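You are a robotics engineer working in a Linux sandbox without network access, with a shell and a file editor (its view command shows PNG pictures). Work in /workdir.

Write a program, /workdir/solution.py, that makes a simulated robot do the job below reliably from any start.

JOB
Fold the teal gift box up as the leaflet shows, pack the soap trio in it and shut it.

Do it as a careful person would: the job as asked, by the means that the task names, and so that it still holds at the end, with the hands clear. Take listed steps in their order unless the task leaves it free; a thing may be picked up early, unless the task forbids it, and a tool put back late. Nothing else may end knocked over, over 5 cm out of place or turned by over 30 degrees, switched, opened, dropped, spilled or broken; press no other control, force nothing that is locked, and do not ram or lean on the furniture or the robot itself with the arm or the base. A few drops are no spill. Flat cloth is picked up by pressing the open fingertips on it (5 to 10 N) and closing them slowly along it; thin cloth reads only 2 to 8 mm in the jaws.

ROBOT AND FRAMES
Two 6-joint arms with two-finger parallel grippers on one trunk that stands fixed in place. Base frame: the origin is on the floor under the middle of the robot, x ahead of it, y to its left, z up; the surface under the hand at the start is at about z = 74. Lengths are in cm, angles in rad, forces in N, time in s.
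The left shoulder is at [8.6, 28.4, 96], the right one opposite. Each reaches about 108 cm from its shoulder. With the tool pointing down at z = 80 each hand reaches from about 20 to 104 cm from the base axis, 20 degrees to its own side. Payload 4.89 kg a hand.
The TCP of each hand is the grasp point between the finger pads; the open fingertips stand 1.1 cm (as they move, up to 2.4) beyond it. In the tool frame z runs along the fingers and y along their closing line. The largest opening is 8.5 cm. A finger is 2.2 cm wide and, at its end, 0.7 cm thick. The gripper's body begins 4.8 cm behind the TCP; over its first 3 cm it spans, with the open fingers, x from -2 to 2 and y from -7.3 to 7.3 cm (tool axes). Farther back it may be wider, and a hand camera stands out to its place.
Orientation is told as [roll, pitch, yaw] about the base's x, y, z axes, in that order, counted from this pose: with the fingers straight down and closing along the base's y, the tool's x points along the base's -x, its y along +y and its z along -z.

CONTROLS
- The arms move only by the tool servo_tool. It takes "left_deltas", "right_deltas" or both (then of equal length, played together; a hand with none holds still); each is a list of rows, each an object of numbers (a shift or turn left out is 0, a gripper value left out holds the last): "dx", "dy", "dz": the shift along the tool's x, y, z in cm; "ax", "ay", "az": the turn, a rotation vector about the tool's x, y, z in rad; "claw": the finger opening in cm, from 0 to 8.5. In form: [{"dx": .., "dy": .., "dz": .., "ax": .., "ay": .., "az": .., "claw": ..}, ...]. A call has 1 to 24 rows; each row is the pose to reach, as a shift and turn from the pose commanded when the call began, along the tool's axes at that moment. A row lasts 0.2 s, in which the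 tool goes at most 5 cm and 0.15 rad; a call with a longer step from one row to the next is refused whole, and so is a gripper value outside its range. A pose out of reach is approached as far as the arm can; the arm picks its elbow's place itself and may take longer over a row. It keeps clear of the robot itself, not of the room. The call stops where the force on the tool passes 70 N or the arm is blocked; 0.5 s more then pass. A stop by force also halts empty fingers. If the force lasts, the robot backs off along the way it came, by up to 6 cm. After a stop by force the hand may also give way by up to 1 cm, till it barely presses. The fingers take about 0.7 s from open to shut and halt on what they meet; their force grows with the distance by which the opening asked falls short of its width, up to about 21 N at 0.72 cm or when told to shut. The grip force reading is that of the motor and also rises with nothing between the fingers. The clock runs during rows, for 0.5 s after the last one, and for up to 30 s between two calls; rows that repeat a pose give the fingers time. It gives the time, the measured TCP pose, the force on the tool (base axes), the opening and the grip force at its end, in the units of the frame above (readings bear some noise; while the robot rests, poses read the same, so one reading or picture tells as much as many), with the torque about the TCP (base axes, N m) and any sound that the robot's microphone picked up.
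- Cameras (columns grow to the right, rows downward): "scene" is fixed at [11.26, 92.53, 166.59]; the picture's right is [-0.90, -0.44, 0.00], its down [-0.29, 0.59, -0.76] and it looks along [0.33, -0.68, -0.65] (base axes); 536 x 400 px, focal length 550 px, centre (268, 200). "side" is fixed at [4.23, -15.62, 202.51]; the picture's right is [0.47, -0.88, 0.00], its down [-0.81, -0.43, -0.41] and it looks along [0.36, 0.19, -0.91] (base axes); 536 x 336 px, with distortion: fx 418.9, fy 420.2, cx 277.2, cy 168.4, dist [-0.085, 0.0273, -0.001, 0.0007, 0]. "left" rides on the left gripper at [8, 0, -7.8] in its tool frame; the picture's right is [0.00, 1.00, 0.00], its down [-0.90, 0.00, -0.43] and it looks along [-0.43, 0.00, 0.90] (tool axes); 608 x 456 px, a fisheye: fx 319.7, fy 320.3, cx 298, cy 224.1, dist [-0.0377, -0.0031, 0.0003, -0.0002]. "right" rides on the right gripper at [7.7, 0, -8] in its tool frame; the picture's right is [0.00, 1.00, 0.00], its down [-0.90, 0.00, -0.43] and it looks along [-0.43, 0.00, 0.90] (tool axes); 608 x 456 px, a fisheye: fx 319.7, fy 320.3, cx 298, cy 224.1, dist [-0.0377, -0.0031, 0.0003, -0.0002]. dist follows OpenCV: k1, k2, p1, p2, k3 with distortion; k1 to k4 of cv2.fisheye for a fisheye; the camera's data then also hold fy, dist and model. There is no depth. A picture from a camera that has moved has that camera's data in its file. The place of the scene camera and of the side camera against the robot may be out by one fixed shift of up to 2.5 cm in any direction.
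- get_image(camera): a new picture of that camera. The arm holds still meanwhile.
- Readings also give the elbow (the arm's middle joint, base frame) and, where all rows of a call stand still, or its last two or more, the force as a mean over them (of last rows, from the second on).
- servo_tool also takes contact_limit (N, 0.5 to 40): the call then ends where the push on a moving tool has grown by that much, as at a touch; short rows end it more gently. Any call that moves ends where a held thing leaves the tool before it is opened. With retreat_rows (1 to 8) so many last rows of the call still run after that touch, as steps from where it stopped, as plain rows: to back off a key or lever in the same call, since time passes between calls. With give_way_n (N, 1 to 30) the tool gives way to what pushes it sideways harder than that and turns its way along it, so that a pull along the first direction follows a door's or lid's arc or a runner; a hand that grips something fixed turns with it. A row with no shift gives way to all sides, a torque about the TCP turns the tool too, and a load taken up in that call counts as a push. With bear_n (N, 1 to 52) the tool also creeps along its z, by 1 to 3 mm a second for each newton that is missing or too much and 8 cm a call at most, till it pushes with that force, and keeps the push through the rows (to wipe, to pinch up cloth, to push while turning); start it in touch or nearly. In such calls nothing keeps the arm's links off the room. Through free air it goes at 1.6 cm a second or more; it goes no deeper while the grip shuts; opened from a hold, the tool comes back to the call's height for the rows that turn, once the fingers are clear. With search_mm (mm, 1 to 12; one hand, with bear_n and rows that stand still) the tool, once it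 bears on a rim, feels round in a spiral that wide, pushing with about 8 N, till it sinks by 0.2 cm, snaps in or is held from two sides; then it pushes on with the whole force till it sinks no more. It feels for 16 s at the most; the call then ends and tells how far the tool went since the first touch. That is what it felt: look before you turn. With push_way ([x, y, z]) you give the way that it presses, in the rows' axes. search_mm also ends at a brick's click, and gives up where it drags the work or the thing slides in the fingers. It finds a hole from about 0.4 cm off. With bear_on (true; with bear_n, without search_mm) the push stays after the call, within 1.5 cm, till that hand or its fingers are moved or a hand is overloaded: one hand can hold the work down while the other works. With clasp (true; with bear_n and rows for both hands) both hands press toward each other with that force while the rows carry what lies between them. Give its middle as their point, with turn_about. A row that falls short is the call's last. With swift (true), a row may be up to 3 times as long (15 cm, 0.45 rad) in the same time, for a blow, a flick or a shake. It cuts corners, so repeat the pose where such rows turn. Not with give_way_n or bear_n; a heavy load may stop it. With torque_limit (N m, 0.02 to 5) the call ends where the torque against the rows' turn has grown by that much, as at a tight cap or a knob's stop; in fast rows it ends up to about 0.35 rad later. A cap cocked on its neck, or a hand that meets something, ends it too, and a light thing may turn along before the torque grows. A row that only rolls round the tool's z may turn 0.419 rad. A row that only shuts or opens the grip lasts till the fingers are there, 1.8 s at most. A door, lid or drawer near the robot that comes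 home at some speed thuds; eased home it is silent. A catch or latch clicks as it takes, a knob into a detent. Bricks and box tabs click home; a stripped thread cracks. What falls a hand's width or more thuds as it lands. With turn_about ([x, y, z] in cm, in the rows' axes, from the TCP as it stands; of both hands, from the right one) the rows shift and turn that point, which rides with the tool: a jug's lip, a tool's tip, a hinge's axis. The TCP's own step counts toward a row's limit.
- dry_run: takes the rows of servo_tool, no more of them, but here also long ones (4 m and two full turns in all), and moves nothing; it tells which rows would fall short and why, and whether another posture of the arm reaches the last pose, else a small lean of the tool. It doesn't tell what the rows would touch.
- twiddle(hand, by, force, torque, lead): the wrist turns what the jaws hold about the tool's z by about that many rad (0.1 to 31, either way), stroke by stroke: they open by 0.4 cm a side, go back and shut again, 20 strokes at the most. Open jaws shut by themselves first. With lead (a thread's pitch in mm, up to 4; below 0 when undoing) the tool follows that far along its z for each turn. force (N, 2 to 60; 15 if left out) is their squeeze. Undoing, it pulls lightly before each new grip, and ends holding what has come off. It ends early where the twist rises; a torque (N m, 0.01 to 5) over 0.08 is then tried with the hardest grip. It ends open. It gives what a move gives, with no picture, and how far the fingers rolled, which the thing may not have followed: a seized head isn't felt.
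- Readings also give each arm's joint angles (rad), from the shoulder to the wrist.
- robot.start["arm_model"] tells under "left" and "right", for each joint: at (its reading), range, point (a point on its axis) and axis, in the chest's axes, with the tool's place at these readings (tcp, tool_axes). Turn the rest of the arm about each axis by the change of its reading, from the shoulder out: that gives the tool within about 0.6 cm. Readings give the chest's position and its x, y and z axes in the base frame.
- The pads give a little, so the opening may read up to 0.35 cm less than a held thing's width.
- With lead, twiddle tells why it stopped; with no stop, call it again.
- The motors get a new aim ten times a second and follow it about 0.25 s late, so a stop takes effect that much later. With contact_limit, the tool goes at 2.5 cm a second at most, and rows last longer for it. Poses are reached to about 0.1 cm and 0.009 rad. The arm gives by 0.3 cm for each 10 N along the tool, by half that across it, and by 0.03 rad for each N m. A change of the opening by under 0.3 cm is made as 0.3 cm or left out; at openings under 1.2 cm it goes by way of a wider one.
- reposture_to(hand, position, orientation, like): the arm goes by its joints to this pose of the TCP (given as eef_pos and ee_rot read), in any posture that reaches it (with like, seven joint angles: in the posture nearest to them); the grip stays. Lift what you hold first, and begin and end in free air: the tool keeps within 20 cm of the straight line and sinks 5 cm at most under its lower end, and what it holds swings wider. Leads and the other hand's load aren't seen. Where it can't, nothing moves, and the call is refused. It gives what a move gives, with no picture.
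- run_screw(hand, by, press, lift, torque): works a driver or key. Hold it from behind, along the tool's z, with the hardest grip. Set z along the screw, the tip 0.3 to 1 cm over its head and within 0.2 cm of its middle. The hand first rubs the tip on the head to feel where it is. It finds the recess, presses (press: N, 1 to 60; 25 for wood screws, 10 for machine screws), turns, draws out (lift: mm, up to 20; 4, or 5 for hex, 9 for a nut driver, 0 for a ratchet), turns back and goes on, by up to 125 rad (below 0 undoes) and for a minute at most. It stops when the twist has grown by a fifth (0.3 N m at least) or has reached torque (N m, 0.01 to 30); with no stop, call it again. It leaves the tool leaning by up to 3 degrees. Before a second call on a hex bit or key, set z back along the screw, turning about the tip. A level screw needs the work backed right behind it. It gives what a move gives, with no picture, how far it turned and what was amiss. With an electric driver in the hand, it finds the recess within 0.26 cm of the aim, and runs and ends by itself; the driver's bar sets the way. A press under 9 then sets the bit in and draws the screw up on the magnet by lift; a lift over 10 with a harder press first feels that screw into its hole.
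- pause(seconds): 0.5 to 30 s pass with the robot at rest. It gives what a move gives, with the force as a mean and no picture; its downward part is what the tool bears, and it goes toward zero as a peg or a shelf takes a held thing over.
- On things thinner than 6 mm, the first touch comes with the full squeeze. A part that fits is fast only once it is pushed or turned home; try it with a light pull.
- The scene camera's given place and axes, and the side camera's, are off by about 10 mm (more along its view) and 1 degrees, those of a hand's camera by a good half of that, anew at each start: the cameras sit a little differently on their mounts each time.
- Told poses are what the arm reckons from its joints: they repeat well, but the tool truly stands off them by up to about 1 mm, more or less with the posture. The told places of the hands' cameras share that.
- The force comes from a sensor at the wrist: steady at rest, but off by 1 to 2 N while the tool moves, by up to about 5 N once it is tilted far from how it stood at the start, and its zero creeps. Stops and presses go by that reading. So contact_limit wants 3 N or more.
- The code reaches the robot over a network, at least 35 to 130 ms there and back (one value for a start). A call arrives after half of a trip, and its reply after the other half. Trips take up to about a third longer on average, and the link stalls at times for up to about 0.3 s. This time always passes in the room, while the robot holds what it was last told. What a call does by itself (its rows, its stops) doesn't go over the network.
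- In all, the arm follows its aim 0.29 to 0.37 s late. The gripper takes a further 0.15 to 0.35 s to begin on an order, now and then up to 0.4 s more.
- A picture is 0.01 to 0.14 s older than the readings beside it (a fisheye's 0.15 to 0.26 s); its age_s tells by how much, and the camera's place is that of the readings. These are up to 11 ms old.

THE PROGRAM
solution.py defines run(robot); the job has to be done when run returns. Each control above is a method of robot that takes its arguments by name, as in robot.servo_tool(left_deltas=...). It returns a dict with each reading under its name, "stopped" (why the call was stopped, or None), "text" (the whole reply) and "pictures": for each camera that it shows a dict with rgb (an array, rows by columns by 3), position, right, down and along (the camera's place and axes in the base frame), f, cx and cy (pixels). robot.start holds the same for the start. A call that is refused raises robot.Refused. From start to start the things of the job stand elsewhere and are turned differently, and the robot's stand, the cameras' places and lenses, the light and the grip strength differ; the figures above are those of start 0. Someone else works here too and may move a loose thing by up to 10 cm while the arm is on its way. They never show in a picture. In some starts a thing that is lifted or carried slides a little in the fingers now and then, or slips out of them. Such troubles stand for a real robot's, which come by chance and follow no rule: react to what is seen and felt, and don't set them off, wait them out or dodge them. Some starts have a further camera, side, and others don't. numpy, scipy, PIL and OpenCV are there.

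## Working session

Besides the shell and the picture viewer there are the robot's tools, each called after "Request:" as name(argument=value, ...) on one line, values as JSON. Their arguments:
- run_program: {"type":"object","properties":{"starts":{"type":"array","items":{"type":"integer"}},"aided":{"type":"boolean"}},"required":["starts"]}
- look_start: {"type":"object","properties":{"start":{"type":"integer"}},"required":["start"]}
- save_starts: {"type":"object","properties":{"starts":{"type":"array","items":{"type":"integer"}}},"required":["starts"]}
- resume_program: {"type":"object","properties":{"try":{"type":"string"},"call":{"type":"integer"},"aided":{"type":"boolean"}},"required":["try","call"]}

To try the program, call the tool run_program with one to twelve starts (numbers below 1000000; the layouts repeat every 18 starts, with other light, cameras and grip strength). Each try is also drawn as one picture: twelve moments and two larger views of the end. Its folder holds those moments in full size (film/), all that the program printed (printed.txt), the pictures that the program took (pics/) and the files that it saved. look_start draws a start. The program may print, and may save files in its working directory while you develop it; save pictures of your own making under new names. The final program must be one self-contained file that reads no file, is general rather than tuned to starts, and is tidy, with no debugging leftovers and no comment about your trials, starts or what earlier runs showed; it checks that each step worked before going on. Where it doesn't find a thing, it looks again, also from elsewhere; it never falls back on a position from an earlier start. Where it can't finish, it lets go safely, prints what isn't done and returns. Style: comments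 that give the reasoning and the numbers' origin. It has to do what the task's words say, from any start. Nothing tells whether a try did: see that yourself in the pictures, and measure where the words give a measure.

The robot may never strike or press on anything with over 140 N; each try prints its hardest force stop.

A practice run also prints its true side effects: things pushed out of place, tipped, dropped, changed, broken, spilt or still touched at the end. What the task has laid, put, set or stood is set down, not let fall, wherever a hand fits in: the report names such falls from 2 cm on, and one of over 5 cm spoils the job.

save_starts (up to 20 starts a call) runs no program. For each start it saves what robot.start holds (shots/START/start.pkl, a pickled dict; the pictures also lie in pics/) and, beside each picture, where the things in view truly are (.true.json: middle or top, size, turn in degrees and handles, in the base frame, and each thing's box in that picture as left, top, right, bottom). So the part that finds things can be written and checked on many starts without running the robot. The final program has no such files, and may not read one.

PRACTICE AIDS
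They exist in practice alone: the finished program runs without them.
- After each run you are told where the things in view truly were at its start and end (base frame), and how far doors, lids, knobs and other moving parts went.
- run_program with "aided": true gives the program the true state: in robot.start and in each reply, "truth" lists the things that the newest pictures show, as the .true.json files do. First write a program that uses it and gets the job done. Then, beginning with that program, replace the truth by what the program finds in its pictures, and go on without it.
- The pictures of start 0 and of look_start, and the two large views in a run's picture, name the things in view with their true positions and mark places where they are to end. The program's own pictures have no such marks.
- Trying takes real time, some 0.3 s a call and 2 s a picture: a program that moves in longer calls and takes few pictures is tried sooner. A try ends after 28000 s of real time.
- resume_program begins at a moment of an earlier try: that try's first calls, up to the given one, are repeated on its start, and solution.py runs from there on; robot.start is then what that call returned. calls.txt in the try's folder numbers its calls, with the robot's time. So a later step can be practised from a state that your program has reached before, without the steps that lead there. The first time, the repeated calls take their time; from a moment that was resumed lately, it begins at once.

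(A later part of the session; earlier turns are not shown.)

Request:
run_program(starts=[6,7,11,17], aided=true)

```text
start 6: the program ran to its end; ended at 47 s after 33 calls; force stops 0; side effects: none; picture: runs/056_start6/film.png
truly, at the start (base frame, cm): teal gift box middle [77.3, 11.4, 74.1], turned -69.0 degrees; soap trio middle [81.0, -21.4, 75.4], turned -41.0 degrees; teal gift box inside top [77.6, 11.5, 74.3], turned -69.0 degrees; teal gift box left inner wall middle [70.9, 28.1, 74.1], turned to 0.0 degrees (shut 90.0, open 0.0); teal gift box left wall top middle [71.9, 25.4, 74.1], turned to 0.0 degrees (shut 90.0, open 0.0); teal gift box left outer wall middle [73.0, 22.6, 74.1], turned to -0.0 degrees (shut 90.0, open 0.0); teal gift box left back ear middle [80.8, 25.0, 74.1], turned to 0.0 degrees (shut 90.0, open 0.0); teal gift box left front ear middle [65.6, 19.2, 74.1], turned to -0.0 degrees (shut 90.0, open 0.0); teal gift box left lid wing middle [89.1, 26.7, 74.1], turned to 0.0 degrees (shut 90.0, open 0.0); teal gift box right front ear middle [73.7, -2.3, 74.1], turned to -0.0 degrees (shut 90.0, open 0.0); teal gift box back wall middle [85.0, 14.3, 74.1], turned to -0.0 degrees (shut 90.0, open 0.0); teal gift box front wall middle [69.5, 8.4, 74.1], turned to 0.0 degrees (shut 90.0, open 0.0); teal gift box lid middle [92.6, 17.2, 74.1], turned to -0.0 degrees (shut 90.0, open 0.0)
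truly, at the end (base frame, cm): teal gift box middle [73.5, -0.2, 74.2], turned -83.0 degrees; soap trio middle [85.3, -31.0, 75.4], turned -90.0 degrees; teal gift box inside top [73.9, -0.1, 74.3], turned -83.0 degrees; teal gift box left outer wall middle [72.0, 11.7, 74.2], turned to 0.1 degrees (shut 90.0, open 0.0); teal gift box left wall top middle [71.6, 14.7, 74.2], turned to 0.0 degrees (shut 90.0, open 0.0); teal gift box right outer wall middle [75.0, -12.1, 74.2], turned to 0.1 degrees (shut 90.0, open 0.0); teal gift box right front ear middle [66.8, -12.6, 74.2], turned to 0.0 degrees (shut 90.0, open 0.0); teal gift box right wall top middle [75.4, -15.0, 74.2], turned to -0.0 degrees (shut 90.0, open 0.0); teal gift box left inner wall middle [71.3, 17.6, 74.2], turned to -0.0 degrees (shut 90.0, open 0.0); teal gift box right inner wall middle [75.7, -18.0, 74.2], turned to -0.0 degrees (shut 90.0, open 0.0); teal gift box left front ear middle [64.0, 10.2, 74.2], turned to 0.0 degrees (shut 90.0, open 0.0); teal gift box left back ear middle [80.2, 12.2, 74.2], turned to 0.1 degrees (shut 90.0, open 0.0); teal gift box right back ear middle [83.0, -10.5, 74.2], turned to 0.0 degrees (shut 90.0, open 0.0); teal gift box front wall middle [65.3, -1.2, 74.2], turned to 0.0 degrees (shut 90.0, open 0.0); teal gift box back wall middle [81.7, 0.9, 74.2], turned to -0.0 degrees (shut 90.0, open 0.0); teal gift box left lid wing middle [88.7, 11.9, 74.2], turned to 0.0 degrees (shut 90.0, open 0.0)
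truly, parts that move: teal gift box left inner wall turns from 90 (shut) to 0 (open) degrees: 0 at the start, 0 to 0 on the way, -0 at the end; teal gift box left wall top turns from 90 (shut) to 0 (open) degrees: 0 at the start, 0 to 0 on the way, 0 at the end; teal gift box left outer wall turns from 90 (shut) to 0 (open) degrees: -0 at the start, -0 to 0.1 on the way, 0.1 at the end; teal gift box left back ear turns from 90 (shut) to 0 (open) degrees: 0 at the start, 0 to 0.1 on the way, 0.1 at the end; teal gift box left front ear turns from 90 (shut) to 0 (open) degrees: -0 at the start, -0 to -0 on the way, 0 at the end; teal gift box left lid wing turns from 90 (shut) to 0 (open) degrees: 0 at the start, 0 to 0 on the way, 0 at the end; teal gift box right front ear turns from 90 (shut) to 0 (open) degrees: -0 at the start, -0 to -0 on the way, 0 at the end; teal gift box back wall turns from 90 (shut) to 0 (open) degrees: -0 at the start, -0 to -0 on the way, -0 at the end

start 7: the program crashed; ended at 32 s after 18 calls; force stops 0; side effects: soap box front is still touched; picture: runs/056_start7/film.png
truly, at the start (base frame, cm): teal gift box middle [42.8, 21.1, 74.1], turned -15.0 degrees; soap trio middle [34.3, -10.8, 75.4], turned -141.0 degrees; teal gift box inside top [42.9, 21.5, 74.3], turned -15.0 degrees; leaflet middle [74.7, 9.3, 87.3], turned -87.0 degrees; teal gift box right front ear middle [51.7, 10.2, 74.1], turned to -0.0 degrees (shut 90.0, open 0.0); teal gift box tuck flap middle [49.1, 44.5, 74.1], turned to -0.0 degrees (shut 90.0, open 0.0); teal gift box lid middle [47.0, 37.0, 74.1], turned to -0.0 degrees (shut 90.0, open 0.0); teal gift box right inner wall middle [60.1, 16.4, 74.1], turned to 0.0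 degrees (shut 90.0, open 0.0); teal gift box right wall top middle [57.2, 17.2, 74.1], turned to 0.0 degrees (shut 90.0, open 0.0); teal gift box left lid wing middle [37.3, 39.7, 74.1], turned to 0.0 degrees (shut 90.0, open 0.0); teal gift box right lid wing middle [56.8, 34.4, 74.1], turned to 0.0 degrees (shut 90.0, open 0.0); teal gift box right outer wall middle [54.4, 18.0, 74.1], turned to -0.0 degrees (shut 90.0, open 0.0); teal gift box back wall middle [44.9, 29.1, 74.1], turned to -0.0 degrees (shut 90.0, open 0.0); teal gift box front wall middle [40.6, 13.1, 74.1], turned to 0.0 degrees (shut 90.0, open 0.0); teal gift box left back ear middle [33.8, 31.9, 74.1], turned to 0.0 degrees (shut 90.0, open 0.0); teal gift box right back ear middle [56.0, 26.0, 74.1], turned to 0.0 degrees (shut 90.0, open 0.0)
truly, at the end (base frame, cm): teal gift box middle [37.2, 1.4, 74.2], turned -53.0 degrees; soap trio middle [45.6, -25.0, 75.4], turned -102.0 degrees; teal gift box inside top [37.5, 1.7, 74.3], turned -53.0 degrees; teal gift box front wall middle [30.5, -3.5, 74.1], turned to -0.0 degrees (shut 90.0, open 0.0); teal gift box back wall middle [43.8, 6.4, 74.2], turned to -0.0 degrees (shut 90.0, open 0.0); teal gift box right outer wall middle [44.3, -8.2, 74.2], turned to 0.0 degrees (shut 90.0, open 0.0); teal gift box left outer wall middle [30.0, 11.0, 74.2], turned to 0.0 degrees (shut 90.0, open 0.0); teal gift box right front ear middle [37.5, -12.7, 74.2], turned to 0.0 degrees (shut 90.0, open 0.0); teal gift box left front ear middle [23.8, 5.7, 74.2], turned to 0.0 degrees (shut 90.0, open 0.0); teal gift box right wall top middle [46.1, -10.6, 74.2], turned to -0.0 degrees (shut 90.0, open 0.0); teal gift box left wall top middle [28.2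, 13.4, 74.2], turned to -0.0 degrees (shut 90.0, open 0.0); teal gift box right back ear middle [50.6, -2.9, 74.2], turned to 0.1 degrees (shut 90.0, open 0.0); teal gift box left back ear middle [36.9, 15.5, 74.2], turned to 0.1 degrees (shut 90.0, open 0.0); teal gift box right inner wall middle [47.9, -13.0, 74.2], turned to -0.0 degrees (shut 90.0, open 0.0); teal gift box left inner wall middle [26.5, 15.8, 74.2], turned to -0.0 degrees (shut 90.0, open 0.0); teal gift box lid middle [50.3, 11.2, 74.1], turned to 0.0 degrees (shut 90.0, open 0.0)
truly, parts that move: teal gift box right front ear turns from 90 (shut) to 0 (open) degrees: -0 at the start, -0 to -0 on the way, 0 at the end; teal gift box tuck flap turns from 90 (shut) to 0 (open) degrees: -0 at the start, -0 to -0 on the way, -0 at the end; teal gift box lid turns from 90 (shut) to 0 (open) degrees: -0 at the start, -0 to -0 on the way, 0 at the end; teal gift box right inner wall turns from 90 (shut) to 0 (open) degrees: 0 at the start, 0 to 0 on the way, -0 at the end; teal gift box right wall top turns from 90 (shut) to 0 (open) degrees: 0 at the start, 0 to 0 on the way, -0 at the end; teal gift box left lid wing turns from 90 (shut) to 0 (open) degrees: 0 at the start, 0 to 0 on the way, 0 at the end; teal gift box right lid wing turns from 90 (shut) to 0 (open) degrees: 0 at the start, 0 to 0 on the way, 0 at the end; teal gift box right outer wall turns from 90 (shut) to 0 (open) degrees: -0 at the start, -0 to -0 on the way, 0 at the end
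Traceback (most recent call last):
  File "solution.py", line 857, in run
    bear(g,h,[(q,Q@R)],12,-Z,step=.8,turn=.05); g.show('drag',[h]); shot(g,'dragged',('right',))
    ~~~~^^^^^^^^^^^^^^^^^^^^^^^^^^^^^^^^^^^^^^
  File "solution.py", line 169, in bear
    return g.go(h,*ways,bear_n=float(np.clip(n+b,1,52)),push_way=fl(R.T@way),bear_on=True,**kw)
           ~~~~^^^^^^^^^^^^^^^^^^^^^^^^^^^^^^^^^^^^^^^^^^^^^^^^^^^^^^^^^^^^^^^^^^^^^^^^^^^^^^^^
  File "solution.py", line 104, in go
    return s.play({h:s.path(h,ways,step,turn)},**kw)
           ~~~~~~^^^^^^^^^^^^^^^^^^^^^^^^^^^^^^^^^^^
  File "solution.py", line 91, in play
    return s.play({h:t[min(k,len(t)-1):] for h,t in tracks.items()},again+1,**kw)
           ~~~~~~^^^^^^^^^^^^^^^^^^^^^^^^^^^^^^^^^^^^^^^^^^^^^^^^^^^^^^^^^^^^^^^^
  File "solution.py", line 82, in play
    s.r=s.robot.servo_tool(**args,**kw); s.n+=1
        ~~~~~~~~~~~~~~~~~~^^^^^^^^^^^^^
Refused: row 1 steps farther than a row can; nothing moved

start 11: the program ran to its end; ended at 42 s after 31 calls; force stops 0; side effects: none; picture: runs/056_start11/film.png
truly, at the start (base frame, cm): teal gift box middle [31.5, 12.4, 74.1], turned -97.0 degrees; soap trio middle [41.8, -17.0, 75.4], turned 92.0 degrees; teal gift box inside top [31.9, 12.3, 74.3], turned -97.0 degrees; teal gift box left lid wing middle [49.2, 20.4, 74.1], turned to 0.0 degrees (shut 90.0, open 0.0); teal gift box left back ear middle [41.0, 22.8, 74.1], turned to 0.0 degrees (shut 90.0, open 0.0); leaflet middle [72.3, 18.8, 87.3], turned -79.0 degrees; teal gift box right lid wing middle [46.7, 0.4, 74.1], turned to 0.0 degrees (shut 90.0, open 0.0); teal gift box left inner wall middle [33.7, 30.2, 74.1], turned to 0.0 degrees (shut 90.0, open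 0.0); teal gift box left wall top middle [33.3, 27.3, 74.1], turned to 0.0 degrees (shut 90.0, open 0.0); teal gift box tuck flap middle [55.5, 9.5, 74.1], turned to -0.0 degrees (shut 90.0, open 0.0); teal gift box left outer wall middle [32.9, 24.3, 74.1], turned to -0.0 degrees (shut 90.0, open 0.0); teal gift box lid middle [47.8, 10.4, 74.1], turned to -0.0 degrees (shut 90.0, open 0.0); teal gift box right back ear middle [38.2, 0.0, 74.1], turned to 0.0 degrees (shut 90.0, open 0.0); teal gift box back wall middle [39.8, 11.4, 74.1], turned to -0.0 degrees (shut 90.0, open 0.0); teal gift box left front ear middle [24.8, 24.8, 74.1], turned to -0.0 degrees (shut 90.0, open 0.0)
truly, at the end (base frame, cm): teal gift box middle [30.1, 0.2, 74.1], turned -90.0 degrees; soap trio middle [42.1, -30.9, 75.4], turned 90.0 degrees; teal gift box inside top [30.5, 0.2, 74.3], turned -90.0 degrees; teal gift box right outer wall middle [30.0, -11.8, 74.2], turned to 0.0 degrees (shut 90.0, open 0.0); teal gift box left outer wall middle [30.2, 12.2, 74.2], turned to 0.0 degrees (shut 90.0, open 0.0); teal gift box right wall top middle [30.0, -14.8, 74.2], turned to -0.0 degrees (shut 90.0, open 0.0); teal gift box left wall top middle [30.2, 15.2, 74.2], turned to 0.0 degrees (shut 90.0, open 0.0); teal gift box right inner wall middle [30.0, -17.7, 74.2], turned to -0.0 degrees (shut 90.0, open 0.0); teal gift box left front ear middle [22.0, 11.7, 74.2], turned to 0.0 degrees (shut 90.0, open 0.0); teal gift box right front ear middle [21.8, -11.2, 74.2], turned to 0.0 degrees (shut 90.0, open 0.0); teal gift box left inner wall middle [30.2, 18.1, 74.2], turned to -0.0 degrees (shut 90.0, open 0.0); teal gift box right back ear middle [38.2, -11.3, 74.2], turned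 to 0.0 degrees (shut 90.0, open 0.0); teal gift box left back ear middle [38.3, 11.6, 74.2], turned to 0.1 degrees (shut 90.0, open 0.0); teal gift box front wall middle [21.8, 0.2, 74.2], turned to 0.0 degrees (shut 90.0, open 0.0); teal gift box back wall middle [38.4, 0.1, 74.2], turned to 0.0 degrees (shut 90.0, open 0.0); teal gift box right lid wing middle [46.6, -10.0, 74.2], turned to 0.0 degrees (shut 90.0, open 0.0)
truly, parts that move: teal gift box left lid wing turns from 90 (shut) to 0 (open) degrees: 0 at the start, 0 to 0 on the way, 0 at the end; teal gift box left back ear turns from 90 (shut) to 0 (open) degrees: 0 at the start, 0 to 0.1 on the way, 0.1 at the end; teal gift box right lid wing turns from 90 (shut) to 0 (open) degrees: 0 at the start, 0 to 0 on the way, 0 at the end; teal gift box left inner wall turns from 90 (shut) to 0 (open) degrees: 0 at the start, 0 to 0 on the way, -0 at the end; teal gift box left wall top turns from 90 (shut) to 0 (open) degrees: 0 at the start, 0 to 0 on the way, 0 at the end; teal gift box tuck flap turns from 90 (shut) to 0 (open) degrees: -0 at the start, -0 to -0 on the way, -0 at the end; teal gift box left outer wall turns from 90 (shut) to 0 (open) degrees: -0 at the start, -0 to -0 on the way, 0 at the end; teal gift box lid turns from 90 (shut) to 0 (open) degrees: -0 at the start, -0 to -0 on the way, -0 at the end

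start 17: the program ran to its end; ended at 41 s after 30 calls; force stops 0; side effects: none; picture: runs/056_start17/film.png
truly, at the start (base frame, cm): teal gift box middle [37.8, 12.1, 74.1], turned -124.0 degrees; soap trio middle [46.7, -15.9, 75.4], turned -94.0 degrees; teal gift box inside top [38.1, 11.9, 74.3], turned -124.0 degrees; teal gift box right lid wing middle [46.0, -5.5, 74.1], turned to 0.0 degrees (shut 90.0, open 0.0); teal gift box tuck flap middle [58.0, -1.3, 74.1], turned to -0.0 degrees (shut 90.0, open 0.0); teal gift box lid middle [51.5, 3.0, 74.1], turned to -0.0 degrees (shut 90.0, open 0.0); teal gift box right back ear middle [38.3, -1.9, 74.1], turned to 0.0 degrees (shut 90.0, open 0.0); teal gift box left inner wall middle [47.7, 27.1, 74.1], turned to 0.0 degrees (shut 90.0, open 0.0); teal gift box back wall middle [44.7, 7.5, 74.1], turned to -0.0 degrees (shut 90.0, open 0.0); teal gift box left wall top middle [46.1, 24.6, 74.1], turned to 0.0 degrees (shut 90.0, open 0.0); teal gift box left back ear middle [51.0, 17.2, 74.1], turned to 0.0 degrees (shut 90.0, open 0.0); teal gift box right inner wall middle [27.9, -2.8, 74.1], turned to 0.0 degrees (shut 90.0, open 0.0); teal gift box right wall top middle [29.5, -0.4, 74.1], turned to 0.0 degrees (shut 90.0, open 0.0); teal gift box left lid wing middle [57.2, 11.4, 74.1], turned to 0.0 degrees (shut 90.0, open 0.0); teal gift box right outer wall middle [31.2, 2.1, 74.1], turned to -0.0 degrees (shut 90.0, open 0.0); teal gift box left outer wall middle [44.4, 22.1, 74.1], turned to -0.0 degrees (shut 90.0, open 0.0)
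truly, at the end (base frame, cm): teal gift box middle [37.4, 1.3, 74.2], turned -104.0 degrees; soap trio middle [49.8, -31.0, 75.4], turned -91.0 degrees; teal gift box inside top [37.8, 1.2, 74.3], turned -104.0 degrees; teal gift box right outer wall middle [34.5, -10.4, 74.2], turned to 0.0 degrees (shut 90.0, open 0.0); teal gift box right wall top middle [33.8, -13.3, 74.2], turned to -0.0 degrees (shut 90.0, open 0.0); teal gift box left front ear middle [32.2, 14.4, 74.2], turned to 0.0 degrees (shut 90.0, open 0.0); teal gift box left outer wall middle [40.3, 12.9, 74.2], turned to 0.0 degrees (shut 90.0, open 0.0); teal gift box right inner wall middle [33.1, -16.1, 74.2], turned to -0.0 degrees (shut 90.0, open 0.0); teal gift box left wall top middle [41.0, 15.8, 74.2], turned to -0.0 degrees (shut 90.0, open 0.0); teal gift box right back ear middle [42.6, -11.8, 74.2], turned to 0.0 degrees (shut 90.0, open 0.0); teal gift box left inner wall middle [41.7, 18.7, 74.2], turned to -0.0 degrees (shut 90.0, open 0.0); teal gift box right front ear middle [26.7, -7.9, 74.2], turned to 0.0 degrees (shut 90.0, open 0.0); teal gift box front wall middle [29.4, 3.3, 74.2], turned to 0.0 degrees (shut 90.0, open 0.0); teal gift box left back ear middle [48.1, 10.5, 74.2], turned to 0.0 degrees (shut 90.0, open 0.0); teal gift box back wall middle [45.5, -0.7, 74.2], turned to -0.0 degrees (shut 90.0, open 0.0); teal gift box right lid wing middle [51.1, -12.5, 74.2], turned to 0.0 degrees (shut 90.0, open 0.0)
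truly, parts that move: teal gift box right lid wing turns from 90 (shut) to 0 (open) degrees: 0 at the start, 0 to 0 on the way, 0 at the end; teal gift box tuck flap turns from 90 (shut) to 0 (open) degrees: -0 at the start, -0 to -0 on the way, -0 at the end; teal gift box lid turns from 90 (shut) to 0 (open) degrees: -0 at the start, -0 to -0 on the way, 0 at the end; teal gift box right back ear turns from 90 (shut) to 0 (open) degrees: 0 at the start, 0 to 0 on the way, 0 at the end; teal gift box left inner wall turns from 90 (shut) to 0 (open) degrees: 0 at the start, 0 to 0 on the way, -0 at the end; teal gift box back wall turns from 90 (shut) to 0 (open) degrees: -0 at the start, -0 to -0 on the way, -0 at the end; teal gift box left wall top turns from 90 (shut) to 0 (open) degrees: 0 at the start, 0 to 0 on the way, -0 at the end; teal gift box left back ear turns from 90 (shut) to 0 (open) degrees: 0 at the start, 0 to 0 on the way, 0 at the end
```

```bash
cd /workdir; for d in runs/056*; do echo $d; cut -c1-210 $d/log.txt; tail -3 $d/printed.txt; done
```

```text
runs/056_start11
survey [('teal gift box', [31.5, 12.4, 74.1], -97.0), ('soap trio', [41.8, -17.0, 75.4], 92.0)]
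[3] soap | r p=[-0.   -0.02  2.73] e=[-0.   -0.02  0.03] er=0.002 F=[-0.1 -0.5  0.2] w=5.4  
[8] touch | l p=[35.5  11.87 75.37] e=[0.   0.02 0.03] er=0.005 F=[0.  0.5 1.6] w=8.51 stopped in row 9 (left hand): the force on the tool changed  
pressed [('teal gift box', [31.5, 12.4, 74.1], -97.0), ('soap trio', [42.1, -30.9, 75.4], 90.0)]
[10] drag | l p=[34.23  0.09 75.27] e=[0.01 0.06 0.27] er=0.019 F=[0.7 3.6 9.6] w=8.66  
dragged [('teal gift box', [30.3, 2.9, 74.1], -92.0), ('soap trio', [42.1, -30.9, 75.4], 90.0)]
[11] drag | l p=[34.09 -2.65 75.28] e=[0.02 0.08 0.37] er=0.017 F=[ 1.1  5.3 13. ] w=8.7  
dragged [('teal gift box', [30.1, 0.7, 74.1], -91.0), ('soap trio', [42.1, -30.9, 75.4], 90.0)]
[12] drag | l p=[34.13 -3.27 75.28] e=[0.   0.07 0.4 ] er=0.015 F=[ 0.2  4.5 14. ] w=8.66  
dragged [('teal gift box', [30.1, 0.2, 74.1], -90.0), ('soap trio', [42.1, -30.9, 75.4], 90.0)]
   STOP stopped in row 3 (left hand): the held thing left the tool; the commanded pose is now the measured one
home [('teal gift box', [30.1, 0.2, 74.1], -90.0), ('soap trio', [42.1, -30.9, 75.4], 90.0)]
[17] side | l p=[-15.99   6.01  19.98] e=[ 0.01  0.01 -0.02] er=0.008 F=[0.  0.5 0.5] w=0.0 | r p=[15.97  5.96 19.93] e=[-0.03 -0.04 -0.07] er=0.002 F=[ 0.2 -0.4  0. ] w=0.0  
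side [('teal gift box', [30.1, 0.2, 74.1], -90.0), ('soap trio', [42.1, -30.9, 75.4], 90.0)]
[18] tilt | l p=[-12.04  -2.04  16.01] e=[-0.04 -0.04  0.01] er=0.010 F=[-0.7 -0.2  0.6] w=0.0 | r p=[11.96 -1.95 16.02] e=[-0.04  0.05  0.02] er=0.004 F=[-0.3 -0.9 -0.2] w=0.0  
tilt [('teal gift box', [30.1, 0.2, 74.1], -90.0), ('soap trio', [42.1, -30.9, 75.4], 90.0)]
runs/056_start17
survey [('teal gift box', [37.8, 12.1, 74.1], -124.0), ('soap trio', [46.7, -15.9, 75.4], -94.0)]
[3] soap | r p=[-0.03 -0.03  2.73] e=[-0.03 -0.03  0.03] er=0.004 F=[-0.2  0.3  0.1] w=5.41  
[8] touch | l p=[41.13  9.88 75.37] e=[0.01 0.01 0.01] er=0.001 F=[0.2 0.5 0.9] w=8.51 stopped in row 9 (left hand): the force on the tool changed  
pressed [('teal gift box', [37.8, 12.1, 74.1], -124.0), ('soap trio', [49.8, -31.0, 75.4], -91.0)]
[10] drag | l p=[41.96  0.1  75.3 ] e=[0.   0.07 0.31] er=0.011 F=[-0.2  4.3 10.9] w=8.64  
dragged [('teal gift box', [37.1, 3.0, 74.1], -108.0), ('soap trio', [49.8, -31.0, 75.4], -91.0)]
[11] drag | l p=[43.28 -1.32 75.32] e=[-0.01  0.07  0.34] er=0.011 F=[-1.   4.7 12. ] w=8.61  
dragged [('teal gift box', [37.4, 1.5, 74.1], -104.0), ('soap trio', [49.8, -31.0, 75.4], -91.0)]
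[12] drag | l p=[44.14 -1.27 75.32] e=[-0.04  0.07  0.35] er=0.015 F=[-3.1  4.6 12.3] w=8.61  
dragged [('teal gift box', [37.4, 1.3, 74.1], -104.0), ('soap trio', [49.8, -31.0, 75.4], -91.0)]
home [('teal gift box', [37.4, 1.3, 74.2], -104.0), ('soap trio', [49.8, -31.0, 75.4], -91.0)]
[16] side | l p=[-15.92   5.99  20.  ] e=[ 0.08 -0.01  0.  ] er=0.012 F=[-0.9 -0.2 -0.3] w=0.0 | r p=[16.04  6.04 19.99] e=[ 0.04  0.04 -0.01] er=0.005 F=[ 1.1 -0.6 -0.3] w=0.0  
side [('teal gift box', [37.4, 1.3, 74.2], -104.0), ('soap trio', [49.8, -31.0, 75.4], -91.0)]
[17] tilt | l p=[-12.    -1.97  16.01] e=[0.   0.03 0.01] er=0.010 F=[0.3 0.1 0.9] w=0.0 | r p=[12.02 -1.97 16.04] e=[0.02 0.03 0.04] er=0.003 F=[0.9 1.3 2.5] w=0.0  
tilt [('teal gift box', [37.4, 1.3, 74.2], -104.0), ('soap trio', [49.8, -31.0, 75.4], -91.0)]
runs/056_start6
survey [('teal gift box', [77.3, 11.4, 74.1], -69.0), ('soap trio', [81.0, -21.4, 75.4], -41.0)]
survey2 [('teal gift box', [77.3, 11.4, 74.1], -69.0), ('soap trio', [81.0, -21.4, 75.4], -41.0)]
[4] soap | r p=[-0.    0.04  2.65] e=[-0.    0.04 -0.05] er=0.002 F=[ 0.3 -0.4  1.5] w=5.41  
[9] touch | l p=[81.08 12.83 75.36] e=[ 0.   -0.01  0.01] er=0.002 F=[-0.6 -0.4  1. ] w=8.51 stopped in row 10 (left hand): the force on the tool changed 
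pressed [('teal gift box', [77.3, 11.4, 74.1], -69.0), ('soap trio', [85.3, -31.0, 75.4], -90.0)]
[11] drag | l p=[77.46  0.22 75.31] e=[-0.02  0.05  0.55] er=0.010 F=[-1.8  3.4 19.1] w=8.61  
dragged [('teal gift box', [74.6, 1.8, 74.1], -79.0), ('soap trio', [85.3, -31.0, 75.4], -90.0)]
[12] drag | l p=[75.78 -2.11 75.29] e=[-0.    0.07  0.47] er=0.011 F=[-0.9  5.1 16.5] w=8.61  
dragged [('teal gift box', [73.8, 0.2, 74.1], -82.0), ('soap trio', [85.3, -31.0, 75.4], -90.0)]
[13] drag | l p=[74.85 -2.66 75.3 ] e=[0.02 0.05 0.35] er=0.015 F=[ 0.8  3.5 12.6] w=8.64  
dragged [('teal gift box', [73.6, -0.1, 74.1], -83.0), ('soap trio', [85.3, -31.0, 75.4], -90.0)]
home [('teal gift box', [73.5, -0.2, 74.2], -83.0), ('soap trio', [85.3, -31.0, 75.4], -90.0)]
[17] side | l p=[-15.95   5.99  19.93] e=[ 0.05 -0.01 -0.07] er=0.009 F=[ 0.2 -0.7  0. ] w=0.0 | r p=[16.02  6.   19.98] e=[ 0.02  0.   -0.02] er=0.005 F=[ 0.2 -0.2  0.2] w=0.0  
side [('teal gift box', [73.5, -0.2, 74.2], -83.0), ('soap trio', [85.3, -31.0, 75.4], -90.0)]
[18] tilt | l p=[-11.95  -2.07  16.05] e=[ 0.05 -0.07  0.05] er=0.005 F=[0.5 1.4 0.5] w=0.0 | r p=[12.04 -2.07 16.05] e=[ 0.04 -0.07  0.05] er=0.002 F=[-1.2  0.1 -0.4] w=0.0  
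tilt [('teal gift box', [73.5, -0.2, 74.2], -83.0), ('soap trio', [85.3, -31.0, 75.4], -90.0)]
runs/056_start7
survey [('teal gift box', [42.8, 21.1, 74.1], -15.0), ('soap trio', [34.3, -10.8, 75.4], -141.0)]
[3] soap | r p=[-0.01 -0.04  2.7 ] e=[-0.01 -0.04  0.  ] er=0.006 F=[0.7 0.4 0.7] w=5.7  
[8] touch | l p=[43.83 24.93 75.38] e=[0.01 0.01 0.06] er=0.001 F=[0.2 0.9 1.9] w=8.51 stopped in row 9 (left hand): the force on the tool changed  
pressed [('teal gift box', [42.8, 21.1, 74.1], -15.0), ('soap trio', [45.6, -25.0, 75.4], -102.0)]
[11] drag | l p=[36.54  0.02 75.3 ] e=[-0.04  0.08  0.47] er=0.015 F=[-2.5  5.8 15.7] w=8.66  
dragged [('teal gift box', [37.9, 1.9, 74.1], -51.0), ('soap trio', [45.6, -25.0, 75.4], -102.0)]
   STOP stopped in row 5 (left hand): the held thing left the tool; the commanded pose is now the measured one
Refused: row 1 steps farther than a row can; nothing moved
```

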